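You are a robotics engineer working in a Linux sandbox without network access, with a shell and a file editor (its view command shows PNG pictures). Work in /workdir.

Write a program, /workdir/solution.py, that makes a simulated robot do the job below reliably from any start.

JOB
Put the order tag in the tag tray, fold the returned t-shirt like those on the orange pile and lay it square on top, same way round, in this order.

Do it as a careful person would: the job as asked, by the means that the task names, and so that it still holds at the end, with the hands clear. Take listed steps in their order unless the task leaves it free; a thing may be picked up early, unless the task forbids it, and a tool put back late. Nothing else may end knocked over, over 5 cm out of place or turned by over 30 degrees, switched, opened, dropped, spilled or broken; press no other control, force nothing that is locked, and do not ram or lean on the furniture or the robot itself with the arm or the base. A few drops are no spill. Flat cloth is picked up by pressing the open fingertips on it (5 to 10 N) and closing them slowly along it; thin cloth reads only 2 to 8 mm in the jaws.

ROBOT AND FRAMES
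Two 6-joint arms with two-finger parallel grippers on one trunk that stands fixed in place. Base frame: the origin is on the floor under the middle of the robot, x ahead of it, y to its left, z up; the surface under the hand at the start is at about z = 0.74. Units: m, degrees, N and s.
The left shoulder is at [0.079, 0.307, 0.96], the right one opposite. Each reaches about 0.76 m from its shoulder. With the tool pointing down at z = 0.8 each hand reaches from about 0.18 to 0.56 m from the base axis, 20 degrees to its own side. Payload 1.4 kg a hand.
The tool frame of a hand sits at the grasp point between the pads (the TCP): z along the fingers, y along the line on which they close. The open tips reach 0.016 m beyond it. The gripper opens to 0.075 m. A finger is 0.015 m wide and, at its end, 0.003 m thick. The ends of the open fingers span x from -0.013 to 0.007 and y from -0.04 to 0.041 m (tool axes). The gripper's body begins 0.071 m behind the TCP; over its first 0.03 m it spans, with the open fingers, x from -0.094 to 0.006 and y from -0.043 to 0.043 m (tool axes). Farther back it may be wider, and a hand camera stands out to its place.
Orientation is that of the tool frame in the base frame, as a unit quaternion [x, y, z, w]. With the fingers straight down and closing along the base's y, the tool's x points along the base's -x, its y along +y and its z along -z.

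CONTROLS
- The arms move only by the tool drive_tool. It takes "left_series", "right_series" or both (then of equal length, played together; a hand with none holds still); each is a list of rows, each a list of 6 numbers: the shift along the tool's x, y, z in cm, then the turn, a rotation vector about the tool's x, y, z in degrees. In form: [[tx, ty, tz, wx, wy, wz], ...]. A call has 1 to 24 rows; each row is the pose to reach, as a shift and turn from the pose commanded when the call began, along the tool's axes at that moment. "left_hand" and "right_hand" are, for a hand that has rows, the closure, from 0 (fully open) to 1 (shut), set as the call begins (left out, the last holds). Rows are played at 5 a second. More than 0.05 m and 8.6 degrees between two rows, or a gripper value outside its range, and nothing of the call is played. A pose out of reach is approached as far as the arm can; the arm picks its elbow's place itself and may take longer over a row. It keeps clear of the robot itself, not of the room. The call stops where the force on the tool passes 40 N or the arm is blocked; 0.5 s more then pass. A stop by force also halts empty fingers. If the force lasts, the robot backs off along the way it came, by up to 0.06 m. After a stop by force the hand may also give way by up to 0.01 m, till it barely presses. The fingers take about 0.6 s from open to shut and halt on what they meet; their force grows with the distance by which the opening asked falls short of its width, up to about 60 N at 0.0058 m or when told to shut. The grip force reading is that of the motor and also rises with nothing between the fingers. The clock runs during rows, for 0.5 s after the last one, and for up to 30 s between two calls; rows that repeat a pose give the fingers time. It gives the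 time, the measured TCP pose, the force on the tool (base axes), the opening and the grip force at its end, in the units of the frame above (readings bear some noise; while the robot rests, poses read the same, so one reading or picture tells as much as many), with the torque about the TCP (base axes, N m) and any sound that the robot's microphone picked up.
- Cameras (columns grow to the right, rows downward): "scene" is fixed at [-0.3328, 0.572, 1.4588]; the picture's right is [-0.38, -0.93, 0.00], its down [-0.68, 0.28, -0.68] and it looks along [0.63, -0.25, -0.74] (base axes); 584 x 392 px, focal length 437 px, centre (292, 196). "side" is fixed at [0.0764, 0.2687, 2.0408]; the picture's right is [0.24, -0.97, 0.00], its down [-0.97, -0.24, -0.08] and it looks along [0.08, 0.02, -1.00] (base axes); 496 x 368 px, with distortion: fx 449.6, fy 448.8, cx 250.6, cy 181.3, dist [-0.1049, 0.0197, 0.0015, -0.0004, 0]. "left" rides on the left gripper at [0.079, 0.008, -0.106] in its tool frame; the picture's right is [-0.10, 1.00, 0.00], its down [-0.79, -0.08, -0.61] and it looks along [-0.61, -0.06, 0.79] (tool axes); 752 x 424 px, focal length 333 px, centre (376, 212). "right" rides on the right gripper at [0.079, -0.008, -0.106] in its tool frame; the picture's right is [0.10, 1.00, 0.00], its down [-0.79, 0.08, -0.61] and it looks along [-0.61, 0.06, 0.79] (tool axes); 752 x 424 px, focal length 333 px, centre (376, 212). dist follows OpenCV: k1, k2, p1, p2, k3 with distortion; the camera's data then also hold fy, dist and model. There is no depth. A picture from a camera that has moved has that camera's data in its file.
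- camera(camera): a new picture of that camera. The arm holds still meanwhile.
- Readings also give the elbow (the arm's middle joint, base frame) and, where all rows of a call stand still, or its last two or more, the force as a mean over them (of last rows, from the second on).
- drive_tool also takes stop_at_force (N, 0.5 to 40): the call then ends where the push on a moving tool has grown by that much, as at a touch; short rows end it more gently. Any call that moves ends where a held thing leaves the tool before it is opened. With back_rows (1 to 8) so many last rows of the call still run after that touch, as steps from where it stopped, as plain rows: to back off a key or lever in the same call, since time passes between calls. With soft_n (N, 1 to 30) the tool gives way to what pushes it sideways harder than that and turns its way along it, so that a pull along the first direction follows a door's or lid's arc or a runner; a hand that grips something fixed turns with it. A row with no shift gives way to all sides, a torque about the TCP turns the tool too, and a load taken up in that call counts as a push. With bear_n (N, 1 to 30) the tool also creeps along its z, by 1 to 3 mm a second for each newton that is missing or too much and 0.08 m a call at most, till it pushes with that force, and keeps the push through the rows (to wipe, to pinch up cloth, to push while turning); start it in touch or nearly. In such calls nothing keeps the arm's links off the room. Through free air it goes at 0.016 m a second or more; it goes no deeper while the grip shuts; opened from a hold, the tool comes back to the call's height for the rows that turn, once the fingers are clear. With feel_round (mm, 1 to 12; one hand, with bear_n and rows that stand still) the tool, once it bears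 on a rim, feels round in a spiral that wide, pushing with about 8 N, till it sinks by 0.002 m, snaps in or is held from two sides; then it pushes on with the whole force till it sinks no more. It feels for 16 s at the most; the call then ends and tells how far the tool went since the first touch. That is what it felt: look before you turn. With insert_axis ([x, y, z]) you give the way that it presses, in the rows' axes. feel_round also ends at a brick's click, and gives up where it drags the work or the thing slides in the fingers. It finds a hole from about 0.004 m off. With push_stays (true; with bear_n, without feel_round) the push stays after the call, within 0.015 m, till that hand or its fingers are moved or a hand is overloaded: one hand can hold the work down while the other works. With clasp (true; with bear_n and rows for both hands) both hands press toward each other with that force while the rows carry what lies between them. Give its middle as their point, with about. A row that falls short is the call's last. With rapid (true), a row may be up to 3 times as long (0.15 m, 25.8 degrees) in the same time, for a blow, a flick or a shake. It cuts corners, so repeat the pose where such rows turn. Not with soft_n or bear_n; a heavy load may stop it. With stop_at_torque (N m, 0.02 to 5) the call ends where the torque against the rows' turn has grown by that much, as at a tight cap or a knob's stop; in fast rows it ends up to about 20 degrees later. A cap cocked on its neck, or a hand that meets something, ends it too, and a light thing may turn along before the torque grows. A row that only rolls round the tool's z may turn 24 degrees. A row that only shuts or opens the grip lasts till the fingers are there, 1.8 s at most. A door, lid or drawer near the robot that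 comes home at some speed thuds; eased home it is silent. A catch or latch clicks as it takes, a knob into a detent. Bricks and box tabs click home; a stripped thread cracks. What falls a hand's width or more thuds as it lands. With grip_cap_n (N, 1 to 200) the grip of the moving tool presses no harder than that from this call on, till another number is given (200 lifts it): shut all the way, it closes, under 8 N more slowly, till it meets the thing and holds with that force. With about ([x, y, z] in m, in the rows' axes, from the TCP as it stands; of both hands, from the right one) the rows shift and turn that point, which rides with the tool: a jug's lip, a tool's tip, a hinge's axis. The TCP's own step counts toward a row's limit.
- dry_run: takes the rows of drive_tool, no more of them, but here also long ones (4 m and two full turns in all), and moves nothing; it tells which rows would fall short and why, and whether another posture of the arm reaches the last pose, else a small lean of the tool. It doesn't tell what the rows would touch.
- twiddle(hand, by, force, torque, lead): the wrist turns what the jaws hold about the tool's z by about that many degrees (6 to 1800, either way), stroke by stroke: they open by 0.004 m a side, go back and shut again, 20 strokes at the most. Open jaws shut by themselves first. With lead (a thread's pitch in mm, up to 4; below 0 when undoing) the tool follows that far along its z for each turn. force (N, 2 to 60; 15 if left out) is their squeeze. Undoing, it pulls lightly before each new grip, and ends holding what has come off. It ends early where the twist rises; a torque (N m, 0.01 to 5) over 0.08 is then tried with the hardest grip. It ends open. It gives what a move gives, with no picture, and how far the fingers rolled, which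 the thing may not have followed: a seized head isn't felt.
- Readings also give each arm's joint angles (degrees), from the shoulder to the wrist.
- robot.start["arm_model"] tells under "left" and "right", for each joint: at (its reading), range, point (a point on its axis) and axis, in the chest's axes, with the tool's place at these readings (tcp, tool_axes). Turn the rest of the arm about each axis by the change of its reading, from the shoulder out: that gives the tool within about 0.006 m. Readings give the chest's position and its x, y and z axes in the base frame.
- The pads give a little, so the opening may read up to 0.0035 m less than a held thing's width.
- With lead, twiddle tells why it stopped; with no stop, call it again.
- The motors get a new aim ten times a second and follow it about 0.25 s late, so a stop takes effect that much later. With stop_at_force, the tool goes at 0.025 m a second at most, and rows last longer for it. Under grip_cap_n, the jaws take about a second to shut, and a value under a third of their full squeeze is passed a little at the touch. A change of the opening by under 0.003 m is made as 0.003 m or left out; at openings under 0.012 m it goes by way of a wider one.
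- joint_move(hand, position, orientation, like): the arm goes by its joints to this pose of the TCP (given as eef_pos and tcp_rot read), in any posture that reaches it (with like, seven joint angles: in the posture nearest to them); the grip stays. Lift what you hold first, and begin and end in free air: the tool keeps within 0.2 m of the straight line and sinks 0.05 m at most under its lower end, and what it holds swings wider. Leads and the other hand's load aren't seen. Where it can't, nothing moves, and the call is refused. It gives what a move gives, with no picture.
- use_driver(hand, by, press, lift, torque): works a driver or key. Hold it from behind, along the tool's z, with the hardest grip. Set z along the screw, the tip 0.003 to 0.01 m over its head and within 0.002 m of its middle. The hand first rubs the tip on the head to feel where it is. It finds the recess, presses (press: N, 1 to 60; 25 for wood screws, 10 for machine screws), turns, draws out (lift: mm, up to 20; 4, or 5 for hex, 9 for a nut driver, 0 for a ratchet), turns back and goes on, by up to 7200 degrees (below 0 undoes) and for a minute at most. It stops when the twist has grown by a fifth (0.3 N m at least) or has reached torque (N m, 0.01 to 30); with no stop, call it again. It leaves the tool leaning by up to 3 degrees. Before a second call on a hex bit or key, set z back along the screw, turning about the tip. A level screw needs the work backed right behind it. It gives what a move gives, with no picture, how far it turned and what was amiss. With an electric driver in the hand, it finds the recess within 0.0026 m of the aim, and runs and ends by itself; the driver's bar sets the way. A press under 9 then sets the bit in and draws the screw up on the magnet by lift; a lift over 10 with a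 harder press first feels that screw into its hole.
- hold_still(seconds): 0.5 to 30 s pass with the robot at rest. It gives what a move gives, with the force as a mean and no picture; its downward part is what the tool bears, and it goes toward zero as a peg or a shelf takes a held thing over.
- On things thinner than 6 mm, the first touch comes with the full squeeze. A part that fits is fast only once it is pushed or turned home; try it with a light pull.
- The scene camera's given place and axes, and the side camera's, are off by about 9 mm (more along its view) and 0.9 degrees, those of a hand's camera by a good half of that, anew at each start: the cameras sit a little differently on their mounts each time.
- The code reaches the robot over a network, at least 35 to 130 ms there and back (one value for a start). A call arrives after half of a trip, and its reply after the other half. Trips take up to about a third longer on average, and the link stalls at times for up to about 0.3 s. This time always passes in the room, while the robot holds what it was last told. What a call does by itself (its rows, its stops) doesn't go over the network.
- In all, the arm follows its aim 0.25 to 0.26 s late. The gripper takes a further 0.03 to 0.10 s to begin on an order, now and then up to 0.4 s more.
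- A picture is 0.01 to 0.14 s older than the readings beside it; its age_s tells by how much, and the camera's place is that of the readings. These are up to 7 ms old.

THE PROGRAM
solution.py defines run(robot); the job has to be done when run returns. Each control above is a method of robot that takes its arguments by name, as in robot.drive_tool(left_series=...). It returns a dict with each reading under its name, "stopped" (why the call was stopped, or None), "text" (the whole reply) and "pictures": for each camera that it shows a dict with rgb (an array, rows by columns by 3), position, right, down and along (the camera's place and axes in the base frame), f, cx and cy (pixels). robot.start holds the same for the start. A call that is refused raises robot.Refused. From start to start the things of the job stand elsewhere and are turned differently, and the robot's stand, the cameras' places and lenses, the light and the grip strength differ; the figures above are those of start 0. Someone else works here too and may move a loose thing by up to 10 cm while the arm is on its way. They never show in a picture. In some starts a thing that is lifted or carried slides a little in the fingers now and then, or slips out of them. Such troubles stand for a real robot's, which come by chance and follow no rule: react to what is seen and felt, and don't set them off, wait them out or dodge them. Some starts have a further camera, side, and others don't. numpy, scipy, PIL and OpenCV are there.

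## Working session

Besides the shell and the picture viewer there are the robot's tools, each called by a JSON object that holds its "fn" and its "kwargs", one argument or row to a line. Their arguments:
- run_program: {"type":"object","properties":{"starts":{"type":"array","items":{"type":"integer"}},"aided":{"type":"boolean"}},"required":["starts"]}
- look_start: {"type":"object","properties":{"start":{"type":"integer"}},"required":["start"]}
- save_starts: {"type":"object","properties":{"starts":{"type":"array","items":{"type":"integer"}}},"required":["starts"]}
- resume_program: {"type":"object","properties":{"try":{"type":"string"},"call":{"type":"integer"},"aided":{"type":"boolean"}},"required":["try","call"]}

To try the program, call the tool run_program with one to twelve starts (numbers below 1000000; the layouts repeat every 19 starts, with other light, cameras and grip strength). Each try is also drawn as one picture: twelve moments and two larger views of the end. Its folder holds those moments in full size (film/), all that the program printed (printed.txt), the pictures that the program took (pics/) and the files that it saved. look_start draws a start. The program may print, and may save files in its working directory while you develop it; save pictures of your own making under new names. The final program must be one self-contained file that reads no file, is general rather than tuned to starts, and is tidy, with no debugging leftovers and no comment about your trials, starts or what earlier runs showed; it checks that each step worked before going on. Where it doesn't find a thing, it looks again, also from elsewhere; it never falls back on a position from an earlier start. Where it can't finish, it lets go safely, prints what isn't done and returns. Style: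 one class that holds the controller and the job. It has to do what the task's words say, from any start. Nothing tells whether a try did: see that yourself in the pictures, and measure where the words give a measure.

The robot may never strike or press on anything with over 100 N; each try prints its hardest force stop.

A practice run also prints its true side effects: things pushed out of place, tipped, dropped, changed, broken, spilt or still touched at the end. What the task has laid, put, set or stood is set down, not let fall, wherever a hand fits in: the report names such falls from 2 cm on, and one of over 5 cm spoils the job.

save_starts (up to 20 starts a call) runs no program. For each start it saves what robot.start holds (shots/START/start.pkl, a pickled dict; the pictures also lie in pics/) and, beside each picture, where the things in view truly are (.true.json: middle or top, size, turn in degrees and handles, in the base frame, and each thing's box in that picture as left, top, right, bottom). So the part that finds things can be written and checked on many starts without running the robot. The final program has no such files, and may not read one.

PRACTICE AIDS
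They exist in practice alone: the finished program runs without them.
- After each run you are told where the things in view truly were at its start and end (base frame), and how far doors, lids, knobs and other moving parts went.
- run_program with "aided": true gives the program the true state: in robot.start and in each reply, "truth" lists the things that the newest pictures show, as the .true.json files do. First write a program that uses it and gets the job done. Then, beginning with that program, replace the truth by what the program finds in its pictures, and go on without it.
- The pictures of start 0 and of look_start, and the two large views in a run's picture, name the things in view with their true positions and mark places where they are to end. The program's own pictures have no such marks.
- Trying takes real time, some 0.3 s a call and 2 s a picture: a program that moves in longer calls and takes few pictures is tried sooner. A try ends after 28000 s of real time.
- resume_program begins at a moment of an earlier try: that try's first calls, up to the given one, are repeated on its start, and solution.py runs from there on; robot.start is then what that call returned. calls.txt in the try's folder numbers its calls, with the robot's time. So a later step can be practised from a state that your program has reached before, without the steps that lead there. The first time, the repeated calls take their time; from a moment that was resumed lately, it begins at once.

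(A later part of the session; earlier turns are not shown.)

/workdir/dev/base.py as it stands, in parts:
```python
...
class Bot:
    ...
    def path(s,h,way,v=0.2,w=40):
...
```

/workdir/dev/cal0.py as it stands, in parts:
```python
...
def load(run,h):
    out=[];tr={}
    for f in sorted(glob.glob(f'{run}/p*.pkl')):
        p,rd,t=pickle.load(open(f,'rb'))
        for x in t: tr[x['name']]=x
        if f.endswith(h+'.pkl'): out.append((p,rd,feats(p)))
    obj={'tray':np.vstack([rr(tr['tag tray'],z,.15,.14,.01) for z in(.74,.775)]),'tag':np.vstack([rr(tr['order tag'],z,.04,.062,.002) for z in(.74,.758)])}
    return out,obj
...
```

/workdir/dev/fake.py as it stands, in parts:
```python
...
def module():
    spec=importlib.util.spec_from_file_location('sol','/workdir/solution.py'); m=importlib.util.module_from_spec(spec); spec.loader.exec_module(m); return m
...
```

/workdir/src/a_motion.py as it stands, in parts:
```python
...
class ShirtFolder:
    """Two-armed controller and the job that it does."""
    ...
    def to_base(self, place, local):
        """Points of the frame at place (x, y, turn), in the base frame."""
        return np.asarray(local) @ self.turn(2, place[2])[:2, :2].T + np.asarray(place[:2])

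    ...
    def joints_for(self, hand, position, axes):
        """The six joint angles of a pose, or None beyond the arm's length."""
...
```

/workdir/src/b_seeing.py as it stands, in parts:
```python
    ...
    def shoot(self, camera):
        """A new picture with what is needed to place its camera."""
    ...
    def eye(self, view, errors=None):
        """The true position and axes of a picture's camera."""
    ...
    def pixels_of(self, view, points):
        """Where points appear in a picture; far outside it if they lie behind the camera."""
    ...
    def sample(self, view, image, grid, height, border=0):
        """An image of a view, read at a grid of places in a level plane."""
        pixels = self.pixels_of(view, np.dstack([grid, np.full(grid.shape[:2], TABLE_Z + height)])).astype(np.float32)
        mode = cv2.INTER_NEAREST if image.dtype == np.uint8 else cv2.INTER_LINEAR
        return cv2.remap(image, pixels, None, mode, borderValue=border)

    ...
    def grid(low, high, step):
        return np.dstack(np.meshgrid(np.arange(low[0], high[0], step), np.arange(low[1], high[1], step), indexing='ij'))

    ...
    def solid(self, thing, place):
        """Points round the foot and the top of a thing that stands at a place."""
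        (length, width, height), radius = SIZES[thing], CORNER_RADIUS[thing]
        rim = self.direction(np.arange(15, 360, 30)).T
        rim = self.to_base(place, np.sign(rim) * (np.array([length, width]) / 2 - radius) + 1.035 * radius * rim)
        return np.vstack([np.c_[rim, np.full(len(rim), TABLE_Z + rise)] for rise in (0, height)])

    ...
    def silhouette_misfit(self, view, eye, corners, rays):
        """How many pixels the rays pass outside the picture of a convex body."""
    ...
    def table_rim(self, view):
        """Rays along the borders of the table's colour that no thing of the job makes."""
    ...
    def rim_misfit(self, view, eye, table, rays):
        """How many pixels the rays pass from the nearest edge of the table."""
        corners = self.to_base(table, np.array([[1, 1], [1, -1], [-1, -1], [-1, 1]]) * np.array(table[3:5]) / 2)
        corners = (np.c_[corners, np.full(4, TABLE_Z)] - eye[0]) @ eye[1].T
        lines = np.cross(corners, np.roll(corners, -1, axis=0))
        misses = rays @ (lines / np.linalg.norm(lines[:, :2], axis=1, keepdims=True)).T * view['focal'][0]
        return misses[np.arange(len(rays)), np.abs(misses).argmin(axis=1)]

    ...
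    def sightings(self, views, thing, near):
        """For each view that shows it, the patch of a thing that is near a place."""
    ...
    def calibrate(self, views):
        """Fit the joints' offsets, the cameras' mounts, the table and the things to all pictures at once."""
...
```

{"fn": "run_program", "kwargs": {
  "starts": [0,1,2,3,5,6,7,8,10,11,14,16],
  "aided": true
}}

```text
start 0: the program ran to its end; ended at 49 s after 46 calls; force stops 0; side effects: none; picture: runs/012_start0/film.png
truly, at the start (base frame, m): order tag middle [0.007, 0.515, 0.749], turned 1.0 degrees; tray top [0.163, 0.573, 0.744], turned -45.0 degrees; returned t-shirt middle [0.397, 0.339, 0.762], its own corners (two of the hem, then the upper outer ends) [[0.373, 0.289, 0.743], [0.397, 0.346, 0.742], [0.462, 0.311, 0.741], [0.291, 0.401, 0.742]], the middle of its top edge [0.411, 0.395, 0.742], 22% lying open; tag tray middle [0.163, 0.573, 0.757], turned -45.0 degrees; folded orange t-shirt middle [0.654, 0.029, 0.792], turned -69.0 degrees; folded orange t-shirt middle [0.657, 0.024, 0.771], turned -67.0 degrees; folded orange t-shirt middle [0.659, 0.033, 0.75], turned -70.0 degrees
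truly, at the end (base frame, m): order tag middle [0.007, 0.515, 0.749], turned 1.0 degrees; tray top [0.163, 0.573, 0.744], turned -45.0 degrees; returned t-shirt middle [0.397, 0.339, 0.762], its own corners (two of the hem, then the upper outer ends) [[0.373, 0.289, 0.743], [0.397, 0.346, 0.742], [0.462, 0.311, 0.741], [0.291, 0.401, 0.742]], the middle of its top edge [0.411, 0.395, 0.742], 22% lying open; tag tray middle [0.163, 0.573, 0.757], turned -45.0 degrees

start 1: the program ran to its end; ended at 52 s after 53 calls; force stops 0; side effects: none; picture: runs/012_start1/film.png
truly, at the start (base frame, m): order tag middle [0.455, -0.061, 0.749], turned 67.0 degrees; tray top [0.6, -0.139, 0.744], turned 154.0 degrees; returned t-shirt middle [0.317, -0.415, 0.762], its own corners (two of the hem, then the upper outer ends) [[0.265, -0.396, 0.743], [0.324, -0.414, 0.742], [0.297, -0.482, 0.741], [0.367, -0.303, 0.742]], the middle of its top edge [0.374, -0.423, 0.742], 22% lying open; folded orange t-shirt middle [0.177, -0.623, 0.792], turned -102.0 degrees; folded orange t-shirt middle [0.175, -0.633, 0.771], turned -101.0 degrees; folded orange t-shirt middle [0.182, -0.628, 0.75], turned -104.0 degrees; tag tray middle [0.6, -0.139, 0.757], turned 154.0 degrees
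truly, at the end (base frame, m): order tag middle [0.455, -0.061, 0.749], turned 67.0 degrees; tray top [0.6, -0.139, 0.744], turned 154.0 degrees; returned t-shirt middle [0.317, -0.415, 0.762], its own corners (two of the hem, then the upper outer ends) [[0.265, -0.396, 0.743], [0.324, -0.414, 0.742], [0.297, -0.482, 0.741], [0.367, -0.303, 0.742]], the middle of its top edge [0.374, -0.423, 0.742], 22% lying open; folded orange t-shirt middle [0.177, -0.623, 0.792], turned -102.0 degrees; folded orange t-shirt middle [0.175, -0.633, 0.771], turned -101.0 degrees; folded orange t-shirt middle [0.182, -0.628, 0.75], turned -104.0 degrees

start 2: the program ran to its end; ended at 56 s after 53 calls; force stops 0; side effects: none; picture: runs/012_start2/film.png
truly, at the start (base frame, m): order tag middle [0.246, 0.316, 0.749], turned -34.0 degrees; tray top [0.426, 0.266, 0.744], turned -46.0 degrees; returned t-shirt middle [0.374, -0.103, 0.762], its own corners (two of the hem, then the upper outer ends) [[0.319, -0.106, 0.743], [0.38, -0.099, 0.742], [0.382, -0.173, 0.741], [0.375, 0.02, 0.742]], the middle of its top edge [0.429, -0.087, 0.742], 22% lying open; tag tray middle [0.426, 0.266, 0.757], turned -46.0 degrees
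truly, at the end (base frame, m): order tag middle [0.246, 0.316, 0.749], turned -34.0 degrees; tray top [0.426, 0.266, 0.744], turned -46.0 degrees; returned t-shirt middle [0.374, -0.103, 0.762], its own corners (two of the hem, then the upper outer ends) [[0.319, -0.106, 0.743], [0.38, -0.099, 0.742], [0.382, -0.173, 0.741], [0.375, 0.02, 0.742]], the middle of its top edge [0.429, -0.087, 0.742], 22% lying open; folded orange t-shirt middle [0.542, -0.374, 0.792], turned -68.0 degrees; tag tray middle [0.426, 0.266, 0.757], turned -46.0 degrees; folded orange t-shirt middle [0.548, -0.382, 0.771], turned -67.0 degrees; folded orange t-shirt middle [0.551, -0.372, 0.75], turned -70.0 degrees; ear plug box middle [0.33, 0.823, 0.783], turned -88.0 degrees

start 3: the program ran to its end; ended at 48 s after 49 calls; force stops 0; side effects: none; picture: runs/012_start3/film.png
truly, at the start (base frame, m): order tag middle [0.508, 0.039, 0.749], turned 97.0 degrees; tray top [0.57, 0.19, 0.744], turned -90.0 degrees; returned t-shirt middle [0.52, -0.23, 0.762], its own corners (two of the hem, then the upper outer ends) [[0.484, -0.273, 0.743], [0.521, -0.223, 0.742], [0.576, -0.273, 0.741], [0.432, -0.145, 0.742]], the middle of its top edge [0.547, -0.179, 0.742], 22% lying open; tag tray middle [0.57, 0.19, 0.757], turned -90.0 degrees
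truly, at the end (base frame, m): order tag middle [0.508, 0.039, 0.749], turned 97.0 degrees; tray top [0.57, 0.19, 0.744], turned -90.0 degrees; returned t-shirt middle [0.52, -0.23, 0.762], its own corners (two of the hem, then the upper outer ends) [[0.484, -0.273, 0.743], [0.521, -0.223, 0.742], [0.576, -0.273, 0.741], [0.432, -0.145, 0.742]], the middle of its top edge [0.547, -0.179, 0.742], 22% lying open; folded orange t-shirt middle [0.542, -0.622, 0.792], turned -115.0 degrees; folded orange t-shirt middle [0.54, -0.627, 0.771], turned -113.0 degrees

start 5: the program ran to its end; ended at 52 s after 49 calls; force stops 0; side effects: none; picture: runs/012_start5/film.png
truly, at the start (base frame, m): order tag middle [0.308, -0.063, 0.749], turned -10.0 degrees; tray top [0.406, 0.225, 0.744], turned -5.0 degrees; returned t-shirt middle [0.447, -0.23, 0.762], its own corners (two of the hem, then the upper outer ends) [[0.392, -0.236, 0.743], [0.453, -0.226, 0.742], [0.458, -0.299, 0.741], [0.443, -0.107, 0.742]], the middle of its top edge [0.502, -0.212, 0.742], 22% lying open; tag tray middle [0.406, 0.225, 0.757], turned -5.0 degrees; folded orange t-shirt middle [0.497, -0.552, 0.792], turned -106.0 degrees; folded orange t-shirt middle [0.498, -0.564, 0.771], turned -105.0 degrees; folded orange t-shirt middle [0.505, -0.557, 0.75], turned -108.0 degrees
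truly, at the end (base frame, m): order tag middle [0.308, -0.063, 0.749], turned -10.0 degrees; tray top [0.406, 0.225, 0.744], turned -5.0 degrees; returned t-shirt middle [0.447, -0.23, 0.762], its own corners (two of the hem, then the upper outer ends) [[0.392, -0.236, 0.743], [0.453, -0.226, 0.742], [0.458, -0.299, 0.741], [0.443, -0.107, 0.742]], the middle of its top edge [0.502, -0.212, 0.742], 22% lying open; ear plug box middle [0.38, 0.673, 0.783], turned -88.0 degrees; folded orange t-shirt middle [0.497, -0.552, 0.792], turned -106.0 degrees; folded orange t-shirt middle [0.498, -0.564, 0.771], turned -105.0 degrees; folded orange t-shirt middle [0.505, -0.557, 0.75], turned -108.0 degrees; ear plug box middle [0.47, 0.673, 0.783], turned -88.0 degrees; tag tray middle [0.406, 0.225, 0.757], turned -5.0 degrees; loose tea box middle [0.38, 0.759, 0.786], turned -90.0 degrees

start 6: the program ran to its end; ended at 48 s after 45 calls; force stops 0; side effects: none; picture: runs/012_start6/film.png
truly, at the start (base frame, m): order tag middle [0.358, -0.201, 0.749], turned -40.0 degrees; tray top [0.611, -0.144, 0.744], turned 47.0 degrees; returned t-shirt middle [0.305, -0.424, 0.762], its own corners (two of the hem, then the upper outer ends) [[0.251, -0.412, 0.743], [0.312, -0.421, 0.742], [0.294, -0.493, 0.741], [0.339, -0.305, 0.742]], the middle of its top edge [0.363, -0.423, 0.742], 22% lying open; tag tray middle [0.611, -0.144, 0.757], turned 47.0 degrees
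truly, at the end (base frame, m): order tag middle [0.358, -0.201, 0.749], turned -40.0 degrees; tray top [0.611, -0.144, 0.744], turned 47.0 degrees; returned t-shirt middle [0.305, -0.424, 0.762], its own corners (two of the hem, then the upper outer ends) [[0.251, -0.412, 0.743], [0.312, -0.421, 0.742], [0.294, -0.493, 0.741], [0.339, -0.305, 0.742]], the middle of its top edge [0.363, -0.423, 0.742], 22% lying open; folded orange t-shirt middle [0.092, -0.699, 0.792], turned -148.0 degrees; folded orange t-shirt middle [0.083, -0.71, 0.771], turned -146.0 degrees; folded orange t-shirt middle [0.092, -0.71, 0.75], turned -149.0 degrees

start 7: the program ran to its end; ended at 52 s after 46 calls; force stops 0; side effects: none; picture: runs/012_start7/film.png
truly, at the start (base frame, m): order tag middle [0.062, 0.477, 0.749], turned 97.0 degrees; tray top [0.163, 0.573, 0.744], turned -45.0 degrees; returned t-shirt middle [0.438, 0.234, 0.762], its own corners (two of the hem, then the upper outer ends) [[0.426, 0.18, 0.743], [0.436, 0.241, 0.742], [0.507, 0.223, 0.741], [0.319, 0.268, 0.742]], the middle of its top edge [0.437, 0.292, 0.742], 22% lying open; tag tray middle [0.163, 0.573, 0.757], turned -45.0 degrees; folded orange t-shirt middle [0.661, 0.065, 0.792], turned -13.0 degrees; folded orange t-shirt middle [0.671, 0.064, 0.771], turned -11.0 degrees; folded orange t-shirt middle [0.667, 0.07, 0.75], turned -14.0 degrees
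truly, at the end (base frame, m): order tag middle [0.062, 0.477, 0.749], turned 97.0 degrees; tray top [0.163, 0.573, 0.744], turned -45.0 degrees; returned t-shirt middle [0.438, 0.234, 0.762], its own corners (two of the hem, then the upper outer ends) [[0.426, 0.18, 0.743], [0.436, 0.241, 0.742], [0.507, 0.223, 0.741], [0.319, 0.268, 0.742]], the middle of its top edge [0.437, 0.292, 0.742], 22% lying open; tag tray middle [0.163, 0.573, 0.757], turned -45.0 degrees

start 8: the program ran to its end; ended at 53 s after 53 calls; force stops 0; side effects: none; picture: runs/012_start8/film.png
truly, at the start (base frame, m): order tag middle [0.288, 0.207, 0.749], turned -154.0 degrees; tray top [0.456, 0.311, 0.744], turned -175.0 degrees; returned t-shirt middle [0.469, 0.04, 0.762], its own corners (two of the hem, then the upper outer ends) [[0.422, 0.011, 0.743], [0.472, 0.046, 0.742], [0.509, -0.017, 0.741], [0.411, 0.149, 0.742]], the middle of its top edge [0.51, 0.081, 0.742], 22% lying open; tag tray middle [0.456, 0.311, 0.757], turned -175.0 degrees; folded orange t-shirt middle [0.457, -0.297, 0.792], turned -120.0 degrees; folded orange t-shirt middle [0.454, -0.301, 0.771], turned -119.0 degrees; folded orange t-shirt middle [0.462, -0.299, 0.75], turned -122.0 degrees
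truly, at the end (base frame, m): order tag middle [0.288, 0.207, 0.749], turned -154.0 degrees; tray top [0.456, 0.311, 0.744], turned -175.0 degrees; returned t-shirt middle [0.469, 0.04, 0.762], its own corners (two of the hem, then the upper outer ends) [[0.422, 0.011, 0.743], [0.472, 0.046, 0.742], [0.509, -0.017, 0.741], [0.411, 0.149, 0.742]], the middle of its top edge [0.51, 0.081, 0.742], 22% lying open; folded orange t-shirt middle [0.457, -0.297, 0.792], turned -120.0 degrees; folded orange t-shirt middle [0.454, -0.301, 0.771], turned -119.0 degrees; tag tray middle [0.456, 0.311, 0.757], turned -175.0 degrees; folded orange t-shirt middle [0.462, -0.299, 0.75], turned -122.0 degrees

start 10: the program ran to its end; ended at 54 s after 53 calls; force stops 0; side effects: none; picture: runs/012_start10/film.png
truly, at the start (base frame, m): order tag middle [0.348, 0.186, 0.749], turned 33.0 degrees; tray top [0.52, 0.34, 0.744], turned -90.0 degrees; returned t-shirt middle [0.501, 0.033, 0.762], its own corners (two of the hem, then the upper outer ends) [[0.448, 0.017, 0.743], [0.506, 0.038, 0.742], [0.524, -0.033, 0.741], [0.475, 0.153, 0.742]], the middle of its top edge [0.552, 0.061, 0.742], 22% lying open; tag tray middle [0.52, 0.34, 0.757], turned -90.0 degrees; folded orange t-shirt middle [0.549, -0.314, 0.792], turned -63.0 degrees; folded orange t-shirt middle [0.555, -0.323, 0.771], turned -62.0 degrees; folded orange t-shirt middle [0.557, -0.315, 0.75], turned -65.0 degrees
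truly, at the end (base frame, m): order tag middle [0.348, 0.186, 0.749], turned 33.0 degrees; tray top [0.52, 0.34, 0.744], turned -90.0 degrees; returned t-shirt middle [0.501, 0.033, 0.762], its own corners (two of the hem, then the upper outer ends) [[0.448, 0.017, 0.743], [0.506, 0.038, 0.742], [0.524, -0.033, 0.741], [0.475, 0.153, 0.742]], the middle of its top edge [0.552, 0.061, 0.742], 22% lying open; tag tray middle [0.52, 0.34, 0.757], turned -90.0 degrees; folded orange t-shirt middle [0.549, -0.314, 0.792], turned -63.0 degrees; folded orange t-shirt middle [0.555, -0.323, 0.771], turned -62.0 degrees

start 11: the program ran to its end; ended at 55 s after 53 calls; force stops 0; side effects: none; picture: runs/012_start11/film.png
truly, at the start (base frame, m): order tag middle [0.348, -0.02, 0.749], turned -177.0 degrees; tray top [0.52, 0.14, 0.744], turned -90.0 degrees; returned t-shirt middle [0.444, -0.234, 0.762], its own corners (two of the hem, then the upper outer ends) [[0.389, -0.239, 0.743], [0.45, -0.23, 0.742], [0.453, -0.304, 0.741], [0.443, -0.111, 0.742]], the middle of its top edge [0.499, -0.217, 0.742], 22% lying open; tag tray middle [0.52, 0.14, 0.757], turned -90.0 degrees
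truly, at the end (base frame, m): order tag middle [0.348, -0.02, 0.749], turned -177.0 degrees; tray top [0.52, 0.14, 0.744], turned -90.0 degrees; returned t-shirt middle [0.444, -0.234, 0.762], its own corners (two of the hem, then the upper outer ends) [[0.389, -0.239, 0.743], [0.45, -0.23, 0.742], [0.453, -0.304, 0.741], [0.443, -0.111, 0.742]], the middle of its top edge [0.499, -0.217, 0.742], 22% lying open; ear plug box middle [0.38, 0.673, 0.783], turned -88.0 degrees; folded orange t-shirt middle [0.512, -0.617, 0.792], turned -118.0 degrees; folded orange t-shirt middle [0.509, -0.621, 0.771], turned -117.0 degrees; folded orange t-shirt middle [0.517, -0.618, 0.75], turned -120.0 degrees

start 14: the program ran to its end; ended at 58 s after 53 calls; force stops 0; side effects: none; picture: runs/012_start14/film.png
truly, at the start (base frame, m): order tag middle [0.307, 0.264, 0.749], turned -46.0 degrees; tray top [0.52, 0.24, 0.744], turned -90.0 degrees; returned t-shirt middle [0.52, -0.15, 0.762], its own corners (two of the hem, then the upper outer ends) [[0.465, -0.158, 0.743], [0.525, -0.146, 0.742], [0.533, -0.219, 0.741], [0.51, -0.027, 0.741]], the middle of its top edge [0.574, -0.13, 0.742], 22% lying open; tag tray middle [0.52, 0.24, 0.757], turned -90.0 degrees; folded orange t-shirt middle [0.431, -0.463, 0.792], turned -66.0 degrees; folded orange t-shirt middle [0.437, -0.473, 0.771], turned -65.0 degrees; folded orange t-shirt middle [0.44, -0.463, 0.75], turned -68.0 degrees
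truly, at the end (base frame, m): order tag middle [0.307, 0.264, 0.749], turned -46.0 degrees; tray top [0.52, 0.24, 0.744], turned -90.0 degrees; returned t-shirt middle [0.52, -0.15, 0.762], its own corners (two of the hem, then the upper outer ends) [[0.465, -0.158, 0.743], [0.525, -0.146, 0.742], [0.533, -0.219, 0.741], [0.51, -0.027, 0.741]], the middle of its top edge [0.574, -0.13, 0.742], 22% lying open; folded orange t-shirt middle [0.431, -0.463, 0.792], turned -66.0 degrees; folded orange t-shirt middle [0.437, -0.473, 0.771], turned -65.0 degrees; folded orange t-shirt middle [0.44, -0.463, 0.75], turned -68.0 degrees; ear plug box middle [0.38, 0.773, 0.783], turned -88.0 degrees

start 16: the program ran to its end; ended at 49 s after 49 calls; force stops 0; side effects: none; picture: runs/012_start16/film.png
truly, at the start (base frame, m): order tag middle [0.368, 0.208, 0.749], turned 31.0 degrees; tray top [0.52, 0.24, 0.744], turned -90.0 degrees; returned t-shirt middle [0.528, -0.106, 0.762], its own corners (two of the hem, then the upper outer ends) [[0.482, -0.136, 0.743], [0.531, -0.099, 0.742], [0.57, -0.162, 0.741], [0.468, 0.001, 0.742]], the middle of its top edge [0.568, -0.064, 0.742], 22% lying open; tag tray middle [0.52, 0.24, 0.757], turned -90.0 degrees; folded orange t-shirt middle [0.461, -0.491, 0.792], turned -69.0 degrees; folded orange t-shirt middle [0.467, -0.498, 0.771], turned -68.0 degrees; folded orange t-shirt middle [0.47, -0.488, 0.75], turned -71.0 degrees
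truly, at the end (base frame, m): order tag middle [0.368, 0.208, 0.749], turned 31.0 degrees; tray top [0.52, 0.24, 0.744], turned -90.0 degrees; returned t-shirt middle [0.528, -0.106, 0.762], its own corners (two of the hem, then the upper outer ends) [[0.482, -0.136, 0.743], [0.531, -0.099, 0.742], [0.57, -0.162, 0.741], [0.468, 0.001, 0.742]], the middle of its top edge [0.568, -0.064, 0.742], 22% lying open; folded orange t-shirt middle [0.461, -0.491, 0.792], turned -69.0 degrees; folded orange t-shirt middle [0.467, -0.498, 0.771], turned -68.0 degrees; folded orange t-shirt middle [0.47, -0.488, 0.75], turned -71.0 degrees
```

```bash
cd /workdir; for d in runs/012_*; do echo $d; cut -c1-200 $d/trace.txt | head -8; done
```

```text
runs/012_start0
[45] t=48/46 SHORT right cmd [-0.086  0.072  0.93 ] read [0.019 0.097 0.971] 6.088 [6.3, -0.8, 2.6]
[46] t=49/46 SHORT right cmd [-0.086  0.072  0.93 ] read [0.019 0.097 0.971] 6.088 [7.8, 1.2, 3.3]
[46] t=49/46 Traceback (most recent call last):
  File "solution.py", line 633, in run
    try: main(s)
         ~~~~^^^
  File "solution.py", line 637, in main
    s.survey(); s.state('survey')
runs/012_start1
[53] t=52/76 tray [13.084 14.856] 1.625
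[53] t=52/76 tag [ 4.891 11.932] 1.917
[53] t=52/76 pile [0.086 0.36 ] -6.005
[53] t=52/76 [  0.422  -0.476 -43.253   0.709   1.323]
[53] t=52/76 end
runs/012_start10
[53] t=54/76 tray [ 13.958 -10.456] -1.723
[53] t=54/76 tag [ 7.95  -7.343] -1.737
[53] t=54/76 pile [  0.891 -46.693] 88.296
[53] t=54/76 [ 0.573 -0.066 -1.926  0.688  1.305]
[53] t=54/76 end
runs/012_start11
[53] t=55/77 tray [  3.625 -12.32 ] -1.078
[53] t=55/77 tag [-4.016 -9.809] -1.965
[53] t=55/77 pile [-36.793 -42.936] 89.026
[53] t=55/77 [ 0.567 -0.268 -1.624  0.697  1.312]
[53] t=55/77 end
runs/012_start14
[53] t=58/71 tray [-11.37   9.29] 0.901
[53] t=58/71 tag [-11.769   6.86 ] 1.199
[53] t=58/71 pile [-12.114  -7.775] 1.64
[53] t=58/71 [ 0.563 -0.139  0.536  0.684  1.3  ]
[53] t=58/71 end
runs/012_start16
[49] t=49/62 tray [ 3.922 -8.884] -1.386
[49] t=49/62 tag [ 1.181 -4.895] -0.101
[49] t=49/62 pile [-12.495 -41.852] 88.194
[49] t=49/62 [ 0.566 -0.162 -1.614  0.691  1.308]
[49] t=49/62 end
runs/012_start2
[53] t=56/67 tray [ 5.692 -6.221] -2.108
[53] t=56/67 tag [ 3.865 -0.437] 0.764
[53] t=56/67 pile [ -7.824 -45.703] 88.068
[53] t=56/67 [ 0.519 -0.111 -1.52   0.688  1.305]
[53] t=56/67 end
runs/012_start3
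[49] t=48/66 tray [-0.819 -8.206] -0.47
[49] t=48/66 tag [ -6.378 -10.057] -0.774
[49] t=48/66 pile [-31.699 -36.336] 89.971
[49] t=48/66 [ 0.616 -0.214 -1.03   0.699  1.313]
[49] t=48/66 end
runs/012_start5
[49] t=52/64 tray [-9.704  1.923] -0.324
[49] t=52/64 tag [-10.793   2.789] 0.414
[49] t=52/64 pile [-22.829 -20.849] -89.043
[49] t=52/64 [ 0.561 -0.247 -0.058  0.684  1.3  ]
[49] t=52/64 end
runs/012_start6
[45] t=48/64 tray [11.706  4.092] -0.949
[45] t=48/64 tag [5.121 2.976] -1.265
[45] t=48/64 pile [-23.723 -19.365] -89.861
[45] t=48/64 [  0.408  -0.558 -44.892   0.706   1.333]
[45] t=48/64 end
runs/012_start7
[45] t=51/45 SHORT right cmd [-0.059  0.082  0.93 ] read [0.017 0.098 0.962] 5.371 [0.0, 0.6, 0.4]
[46] t=52/45 SHORT right cmd [-0.059  0.082  0.93 ] read [0.017 0.098 0.962] 5.371 [-0.4, -0.2, 0.4]
[46] t=52/45 Traceback (most recent call last):
  File "solution.py", line 633, in run
    try: main(s)
         ~~~~^^^
  File "solution.py", line 637, in main
    s.survey(); s.state('survey')
runs/012_start8
[53] t=53/76 tray [-4.859 10.685] 1.147
[53] t=53/76 tag [-4.227  6.654] -0.092
[53] t=53/76 pile [-17.522 -15.823] -86.449
[53] t=53/76 [ 0.572 -0.038  0.967  0.685  1.305]
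[53] t=53/76 end
```

```bash
cd /workdir; cat > dev/rep.py <<'E'
"""offline access to a logged try"""
import sys; sys.path.insert(0,'/workdir/dev')
from fake import *
import glob
np.set_printoptions(precision=3,suppress=True,linewidth=200)
M=module()
def entries(d):
    out=[]
    with open(d+'/log.pkl','rb') as f:
        while True:
            try: out.append(pickle.load(f))
            except EOFError: return out
class One:
    def __init__(s,start): s.start=start
    def camera(s,camera): return s.next
class Log:
    def __init__(s,d,state=None):
        s.E=entries(d); st=dict(s.E[0][3]); st['pictures']=dict.fromkeys(s.E[0][4]); s.rob=One(st); s.b=M.ShirtFolder(s.rob)
        s.states=[(e[0],e[2],e[3]) for e in s.E if e[1]=='state']; s.shots=[e[0] for e in s.E if e[1]=='camera']; s.by={e[0]:e for e in s.E if e[1] not in('state','start','data')}
        s.data=[(e[0],e[2],e[3]) for e in s.E if e[1]=='data']
        s.truth={}
        for e in s.by.values():
            for t in e[3].get('truth') or []:
                if not(t['name'].startswith('folded') and t['centre'][2]<0.785): s.truth.setdefault(t['name'],t)
        if state is not None: s.use(state)
    def use(s,i):
        for k,v in s.states[i][2].items():
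            if k!='truth': setattr(s.b,k,v)
    def view(s,n):
        e=s.by[n]; c=e[2]['camera']; r=dict(e[3]); p=dict(r['pictures'][c]); p['rgb']=cv2.imdecode(p['rgb'],1)[:,:,::-1].copy(); r['pictures']={c:p}; s.rob.next=r
        v=s.b.shoot(c); v['n']=n; v['truth']=r.get('truth'); return v
    def views(s,a=0,b=1e9): return [s.view(n) for n in s.shots if a<=n<=b]
PAL=np.array([[60,60,60],[130,130,60],[255,60,0],[0,110,255],[0,255,255],[200,230,255]],'u1')
def tile(T,cols):
    h=max(t.shape[0] for t in T); w=max(t.shape[1] for t in T); T=[np.pad(t,((0,h-t.shape[0]),(0,w-t.shape[1]),(0,0))) for t in T]
    while len(T)%cols: T.append(0*T[0])
    return np.vstack([np.hstack(T[i:i+cols]) for i in range(0,len(T),cols)])
def save(T,cols,scale=1,name='m'):
    im=tile(T,cols); cv2.imwrite(f'/workdir/tmp/{name}.png',cv2.resize(im,None,fx=scale,fy=scale,interpolation=cv2.INTER_AREA))
E
python - <<'E'
import sys; sys.path.insert(0,'dev')
from rep import *
L=Log('runs/012_start16',0); b=L.b; V=L.views(); t=L.truth['folded orange t-shirt']; T=[]
for v,blob in b.sightings(V,'pile',b.places['pile'])[-4:]:
    im=v['rgb'][:,:,::-1].copy()
    for place,col in((b.places['pile'],(255,0,255)),([*t['centre'][:2],t['yaw']+90],(0,255,0))):
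        cv2.polylines(im,[cv2.convexHull(b.pixels_of(v,b.solid('pile',place)).astype('i4'))],True,col)
    for u in blob['rays'][:,:2]*v['focal']+v['centre']: cv2.circle(im,tuple(u.astype(int).tolist()),2,(255,255,255),-1)
    T+=[im,PAL[v['labels']]]
save(T,4,0.62)
E
```

```text
(no output)
```

View /workdir/tmp/m.png

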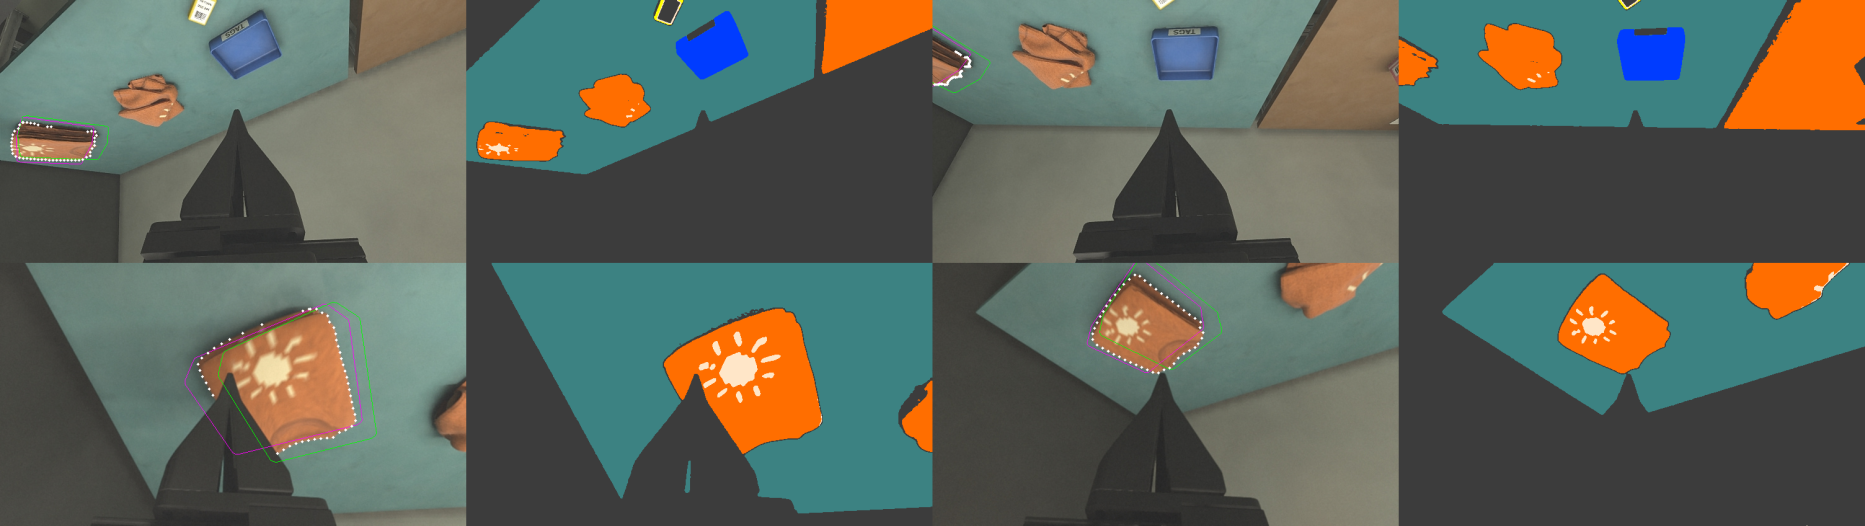

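```bash
cd /workdir; python - <<'E'
import sys; sys.path.insert(0,'dev')
from rep import *
T=[]
for s in (16,5,8,14):
    L=Log(f'runs/012_start{s}',0); b=L.b; V=L.views(); t=L.truth['folded orange t-shirt']
    pl=b.places.pop('pile'); b.calibrate(V); b.calibrate(V)
    print(s,[(k,(b.places[k][:2]-L.truth[n]['centre'][:2])*1000) for k,n in(('tray','tag tray'),('tag','order tag'))],b.table, b.errors['right'][6:])
    P=(*t['centre'][:2],t['yaw']+90); G=b.to_base(P,b.grid((-.15,-.15),(.15,.15),0.001)[::-1,::-1])
    S=b.sightings(V,'pile',np.array(P)); S=[x for x in S if x[0]['camera']=='side']+S[-2:]
    for v,_ in S[-3:]:
        im=np.ascontiguousarray(b.sample(v,v['rgb'],G,0.062)[:,:,::-1]); cv2.rectangle(im,(150-94,150-114),(150+94,150+114),(0,255,0)); cv2.putText(im,v['camera'],(3,12),0,.5,(0,255,255)); T.append(im)
save(T,6)
E
```

```text
16 [('tray', array([ 0.898, -9.443])), ('tag', array([-3.227, -3.887]))] [ 0.57  -0.196 -0.985  0.703  1.364] [-2.571 -0.91   1.105  1.643 -0.12  -0.389]
5 [('tray', array([3.196, 8.543])), ('tag', array([-1.677,  1.394]))] [ 0.586 -0.253  0.21   0.709  1.373] [-2.345 -1.373  1.095  1.136 -0.877  1.966]
8 [('tray', array([ 4.671, 11.382])), ('tag', array([2.024, 7.438]))] [ 0.587 -0.022  0.485  0.707  1.307] [ 0.724 -0.259  0.32  -0.505 -0.906 -0.765]
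14 [('tray', array([ 4.477, 21.99 ])), ('tag', array([ 2.271, 24.216]))] [ 0.589 -0.131  0.489  0.716  1.337] [ 1.737  0.368 -0.061 -0.626 -1.531  0.948]
```

View /workdir/tmp/m.png

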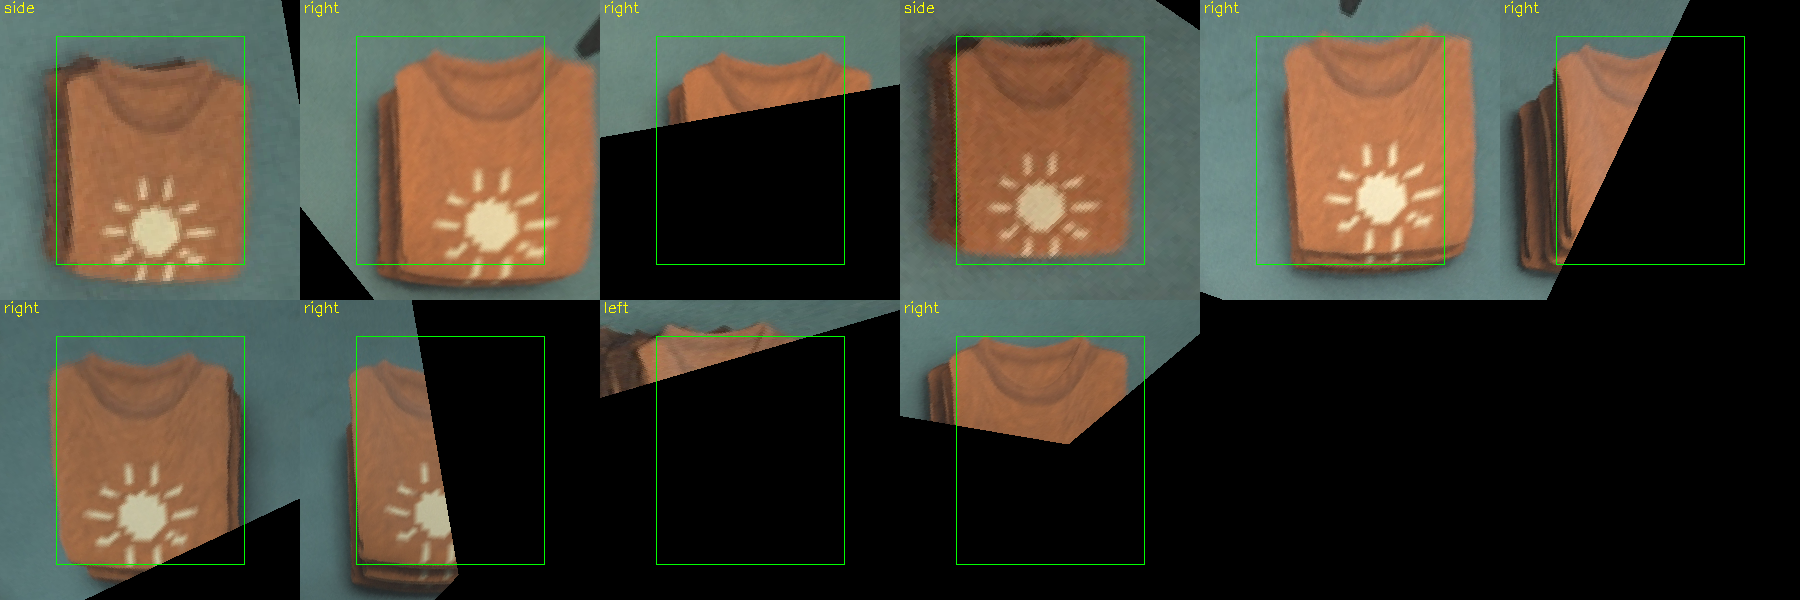

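```bash
cd /workdir; python - <<'E'
import sys; sys.path.insert(0,'dev')
from rep import *
L=Log(f'runs/012_start16',0); b=L.b; V=L.views()
b.places={'tray':np.r_[L.truth['tag tray']['centre'][:2],L.truth['tag tray']['yaw']],'tag':np.r_[L.truth['order tag']['centre'][:2],L.truth['order tag']['yaw']+90],'pile':np.r_[L.truth['folded orange t-shirt']['centre'][:2],L.truth['folded orange t-shirt']['yaw']+90]}
b.table=np.array([.57,-.16,0,.7,1.33])
b.calibrate(V); print(b.errors,b.places,b.table)
for v in V:
    e=L.by[v['n']][3]; h=v['camera']; s=''
    if h in M.HANDS:
        p=L.by[v['n']-1][3]; s=f"mv {np.linalg.norm(np.array(e[h+'_eef_pos'])-p[h+'_eef_pos'])*1000:.1f}mm {np.degrees((Rot.from_quat(e[h+'_tcp_rot']).inv()*Rot.from_quat(p[h+'_tcp_rot'])).magnitude()):.2f} dt {e['time_s']-p['time_s']:.2f} age {e['pictures'][h].get('age_s')} q {np.round(b.joints_for(h,*v['tool']))}"
    r=b.table_rim(v); o=f"rim {len(r)} {np.median(abs(b.rim_misfit(v,b.eye(v),b.table,r))):.1f}" if len(r) else ''
    for k in b.places:
        for _,bl in b.sightings([v],k,b.places[k]): o+=f" {k} {np.median(abs(b.silhouette_misfit(v,b.eye(v),b.solid(k,b.places[k]),bl['rays']))):.1f}"
    print(v['n'],h,o,'|',s)
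E
```

```text
{'left': array([-1.561, -1.136,  0.93 ,  0.002,  0.001,  0.   , -0.54 , -1.456,  0.017, -0.007, -1.504, -0.389]), 'right': array([ 1.218,  0.015, -2.015,  0.001, -0.003, -0.001, -2.588, -0.77 ,  1.081,  1.55 , -0.355, -0.45 ]), 'scene': array([-1.637, -0.212,  0.972,  0.01 ,  0.015,  0.013,  0.   ,  0.   ,  0.   ,  0.   ,  0.   ,  0.   ]), 'side': array([-0.435, -0.025, -0.696,  0.002, -0.001, -0.   ,  0.   ,  0.   ,  0.   ,  0.   ,  0.   ,  0.   ])} {'tray': array([  0.521,   0.232, -90.678]), 'tag': array([  0.365,   0.205, 120.316]), 'pile': array([ 0.452, -0.539, 16.787])} [ 0.572 -0.193 -0.831  0.704  1.361]
2 scene rim 148 0.9 tray 1.1 tag 1.6 pile 2.9 | 
3 side rim 130 0.6 tray 0.6 pile 4.2 | Traceback (most recent call last):
  File "<stdin>", line 10, in <module>
KeyError: 'left_eef_pos'
```

```bash
cd /workdir; cat > tmp/r1.py <<'E'
import sys; sys.path.insert(0,'dev')
from rep import *
L=Log(f'runs/012_start16',0); b=L.b; V=L.views()
print(L.by[V[3]['n']][3].keys(), L.by[V[3]['n']][3]['pictures'][V[3]['camera']].keys())
E
python tmp/r1.py; python - <<'E'
import pickle
p,rd,t=pickle.load(open('/workdir/runs/009_start16/p035_right.pkl','rb')); print(p.keys())
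log=pickle.load(open('/workdir/runs/009_start16/log.pkl','rb')); print([r.keys() for n,k,r,c in log if n=='camera'][0], [r['text'] for n,k,r,c in log if n=='camera'][0])
E
```

```text
dict_keys(['stopped', 'taken', 'truth', 'pictures']) dict_keys(['position', 'right', 'down', 'along', 'f', 'cx', 'cy', 'age_s', 'rgb'])
dict_keys(['position', 'right', 'down', 'along', 'f', 'cx', 'cy', 'age_s', 'rgb'])
dict_keys(['stopped', 'text', 'taken', 'truth']) taken
```

```bash
cd /workdir; cat > tmp/r1.py <<'E'
import sys; sys.path.insert(0,'dev')
from rep import *
E
sed -i "s/        e=s.by\[n\]; c=e\[2\]\['camera'\];/        s.b.reading=[x[3] for k,x in s.by.items() if k<n and 'left_eef_pos' in x[3]][-1]\n        e=s.by[n]; c=e[2]['camera'];/" dev/rep.py
python - <<'E'
import sys; sys.path.insert(0,'dev')
from rep import *
L=Log(f'runs/012_start16',0); b=L.b; V=L.views()
b.places={'tray':np.r_[L.truth['tag tray']['centre'][:2],L.truth['tag tray']['yaw']],'tag':np.r_[L.truth['order tag']['centre'][:2],L.truth['order tag']['yaw']+90],'pile':np.r_[L.truth['folded orange t-shirt']['centre'][:2],L.truth['folded orange t-shirt']['yaw']+90]}
b.table=np.array([.57,-.16,0,.7,1.33])
b.calibrate(V); print(b.errors,b.places,b.table)
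for v in V:
    e=L.by[v['n']][3]; h=v['camera']; s=''
    if h in M.HANDS:
        p,R=v['tool']; s=f"cam {R.T@(v['position']-p)*1000} {(v['axes']@R)[2]} age {e['pictures'][h].get('age_s')}"
    r=b.table_rim(v); o=f"rim {len(r)} {np.median(abs(b.rim_misfit(v,b.eye(v),b.table,r))):.1f}" if len(r) else ''
    for k in b.places:
        for _,bl in b.sightings([v],k,b.places[k]): o+=f" {k} {np.median(abs(b.silhouette_misfit(v,b.eye(v),b.solid(k,b.places[k]),bl['rays']))):.1f}"
    print(v['n'],h,o,'|',s)
E
```

```text
{'left': array([ 0.16 , -0.53 ,  0.062,  0.005, -0.   , -0.007, -1.445,  1.369, -1.335, -0.38 ,  0.374, -0.909]), 'right': array([-0.048, -0.147, -0.015,  0.001,  0.003,  0.001, -1.052,  0.698,  0.475,  1.891, -1.411, -0.792]), 'scene': array([-0.375, -0.175, -0.453,  0.014, -0.011,  0.006,  0.   ,  0.   ,  0.   ,  0.   ,  0.   ,  0.   ]), 'side': array([-0.12 ,  0.082, -1.212,  0.007, -0.004, -0.008,  0.   ,  0.   ,  0.   ,  0.   ,  0.   ,  0.   ])} {'tray': array([  0.524,   0.231, -91.441]), 'tag': array([  0.369,   0.203, 120.726]), 'pile': array([ 0.455, -0.51 , 20.181])} [ 0.566 -0.162 -1.601  0.691  1.309]
2 scene rim 148 0.6 tray 0.5 tag 1.0 pile 2.6 | 
3 side rim 130 0.6 tray 0.6 pile 2.9 | 
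4 left rim 120 0.3 tray 1.6 | cam [  80.062    7.942 -106.22 ] [-0.609 -0.058  0.791] age 0.041
5 right rim 128 0.4 pile 6.8 | cam [  78.218   -7.795 -106.483] [-0.61  0.06  0.79] age 0.039
7 left rim 113 0.3 | cam [  80.029    8.534 -106.179] [-0.611 -0.06   0.79 ] age 0.035
9 left rim 129 0.3 tray 0.9 tag 1.0 | cam [  80.027    7.799 -106.13 ] [-0.61  -0.059  0.79 ] age 0.019
11 left rim 126 0.6 tray 0.8 tag 1.2 pile 2.2 | cam [  80.011    6.775 -106.03 ] [-0.609 -0.058  0.791] age 0.043
14 right rim 149 1.1 pile 10.1 | cam [  78.48    -7.264 -106.249] [-0.608  0.059  0.791] age 0.044
16 right rim 130 0.5 tray 1.5 pile 7.5 | cam [  78.389   -8.972 -106.738] [-0.609  0.061  0.791] age 0.028
18 right rim 147 0.5 tag 2.1 | cam [  79.451   -9.041 -106.883] [-0.609  0.061  0.791] age 0.042
21 left rim 140 0.6 tray 0.8 pile 4.1 | cam [  79.802    7.13  -105.956] [-0.609 -0.06   0.791] age 0.038
23 left rim 136 1.0 pile 3.7 | cam [  80.071    7.263 -106.435] [-0.609 -0.058  0.791] age 0.018
25 left rim 138 1.2 tray 0.6 | cam [  80.071    7.73  -106.261] [-0.609 -0.057  0.791] age 0.032
27 left rim 139 0.6 tray 0.7 tag 0.8 pile 3.3 | cam [  80.404    7.131 -106.813] [-0.61  -0.056  0.79 ] age 0.022
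29 left rim 122 0.5 tray 0.9 tag 0.4 | cam [  80.126    7.291 -106.461] [-0.608 -0.059  0.792] age 0.024
31 left rim 148 0.6 tray 1.0 pile 11.9 | cam [  80.248    7.45  -106.363] [-0.609 -0.056  0.791] age 0.047
34 right rim 139 1.0 pile 8.0 | cam [  78.754   -8.78  -106.537] [-0.609  0.063  0.79 ] age 0.045
36 right rim 148 0.4 pile 5.4 | cam [  78.226   -8.244 -106.375] [-0.608  0.062  0.791] age 0.036
38 right rim 143 0.6 tray 1.4 | cam [  78.764   -8.726 -106.847] [-0.61   0.061  0.79 ] age 0.016
40 right rim 127 0.4 tray 1.0 | cam [  79.189   -9.469 -106.667] [-0.61   0.061  0.79 ] age 0.027
42 right rim 144 0.5 | cam [  80.328   -9.346 -106.438] [-0.61   0.062  0.79 ] age 0.017
44 right rim 141 0.7 tray 0.7 tag 0.9 | cam [  79.451   -8.958 -107.074] [-0.61  0.06  0.79] age 0.031
46 right rim 137 0.9 tray 1.5 | cam [  79.888   -9.061 -106.604] [-0.61   0.06   0.791] age 0.045
48 right rim 146 0.9 tray 0.8 tag 1.9 | cam [  80.002   -8.64  -106.98 ] [-0.611  0.06   0.789] age 0.035
```

```bash
cd /workdir; python - <<'E'
import sys; sys.path.insert(0,'dev')
from rep import *
T=[]
for s in (16,5,8,14):
    L=Log(f'runs/012_start{s}',0); b=L.b; V=L.views(); t=L.truth['folded orange t-shirt']
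    pl=b.places.pop('pile'); b.calibrate(V); b.calibrate(V)
    print(s,[(k,(b.places[k][:2]-L.truth[n]['centre'][:2])*1000) for k,n in(('tray','tag tray'),('tag','order tag'))],b.table, b.errors['left'][6:],b.errors['right'][6:])
    P=(*t['centre'][:2],t['yaw']+90); G=b.to_base(P,b.grid((-.15,-.15),(.15,.15),0.001)[::-1,::-1])
    S=b.sightings(V,'pile',np.array(P)); S=[x for x in S if x[0]['camera']=='side']+sorted(S,key=lambda x:-len(x[1]['plan']))[:3]
    for v,_ in S[:3]:
        im=np.ascontiguousarray(b.sample(v,v['rgb'],G,0.062)[:,:,::-1]); cv2.rectangle(im,(150-94,150-114),(150+94,150+114),(0,255,0)); cv2.putText(im,v['camera'],(3,12),0,.5,(0,255,255)); T.append(im)
save(T,6)
E
```

```text
16 [('tray', array([ 3.738, -8.837])), ('tag', array([ 1.101, -4.827]))] [ 0.566 -0.163 -1.613  0.691  1.309] [-1.48   1.393 -1.356 -0.378  0.381 -0.895] [-1.056  0.699  0.513  1.863 -1.417 -0.801]
5 [('tray', array([-9.556,  1.716])), ('tag', array([-10.889,   2.551]))] [ 0.561 -0.247 -0.08   0.685  1.3  ] [-0.757  1.149 -0.503  2.119  2.183 -1.995] [-0.602  0.935 -0.55   1.558  0.708 -5.485]
8 [('tray', array([-4.866, 10.459])), ('tag', array([-4.582,  6.548]))] [ 0.572 -0.038  0.972  0.685  1.304] [ 1.33   1.876 -2.018  2.666 -0.881 -2.358] [ 1.526  1.037 -1.75  -0.268 -1.418 -3.668]
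14 [('tray', array([-11.613,   9.499])), ('tag', array([-11.777,   6.942]))] [ 0.563 -0.139  0.546  0.684  1.3  ] [ 0.593  1.309 -0.099  1.761 -0.359 -1.586] [ 0.352  1.637 -0.912  0.063  1.386  0.555]
```

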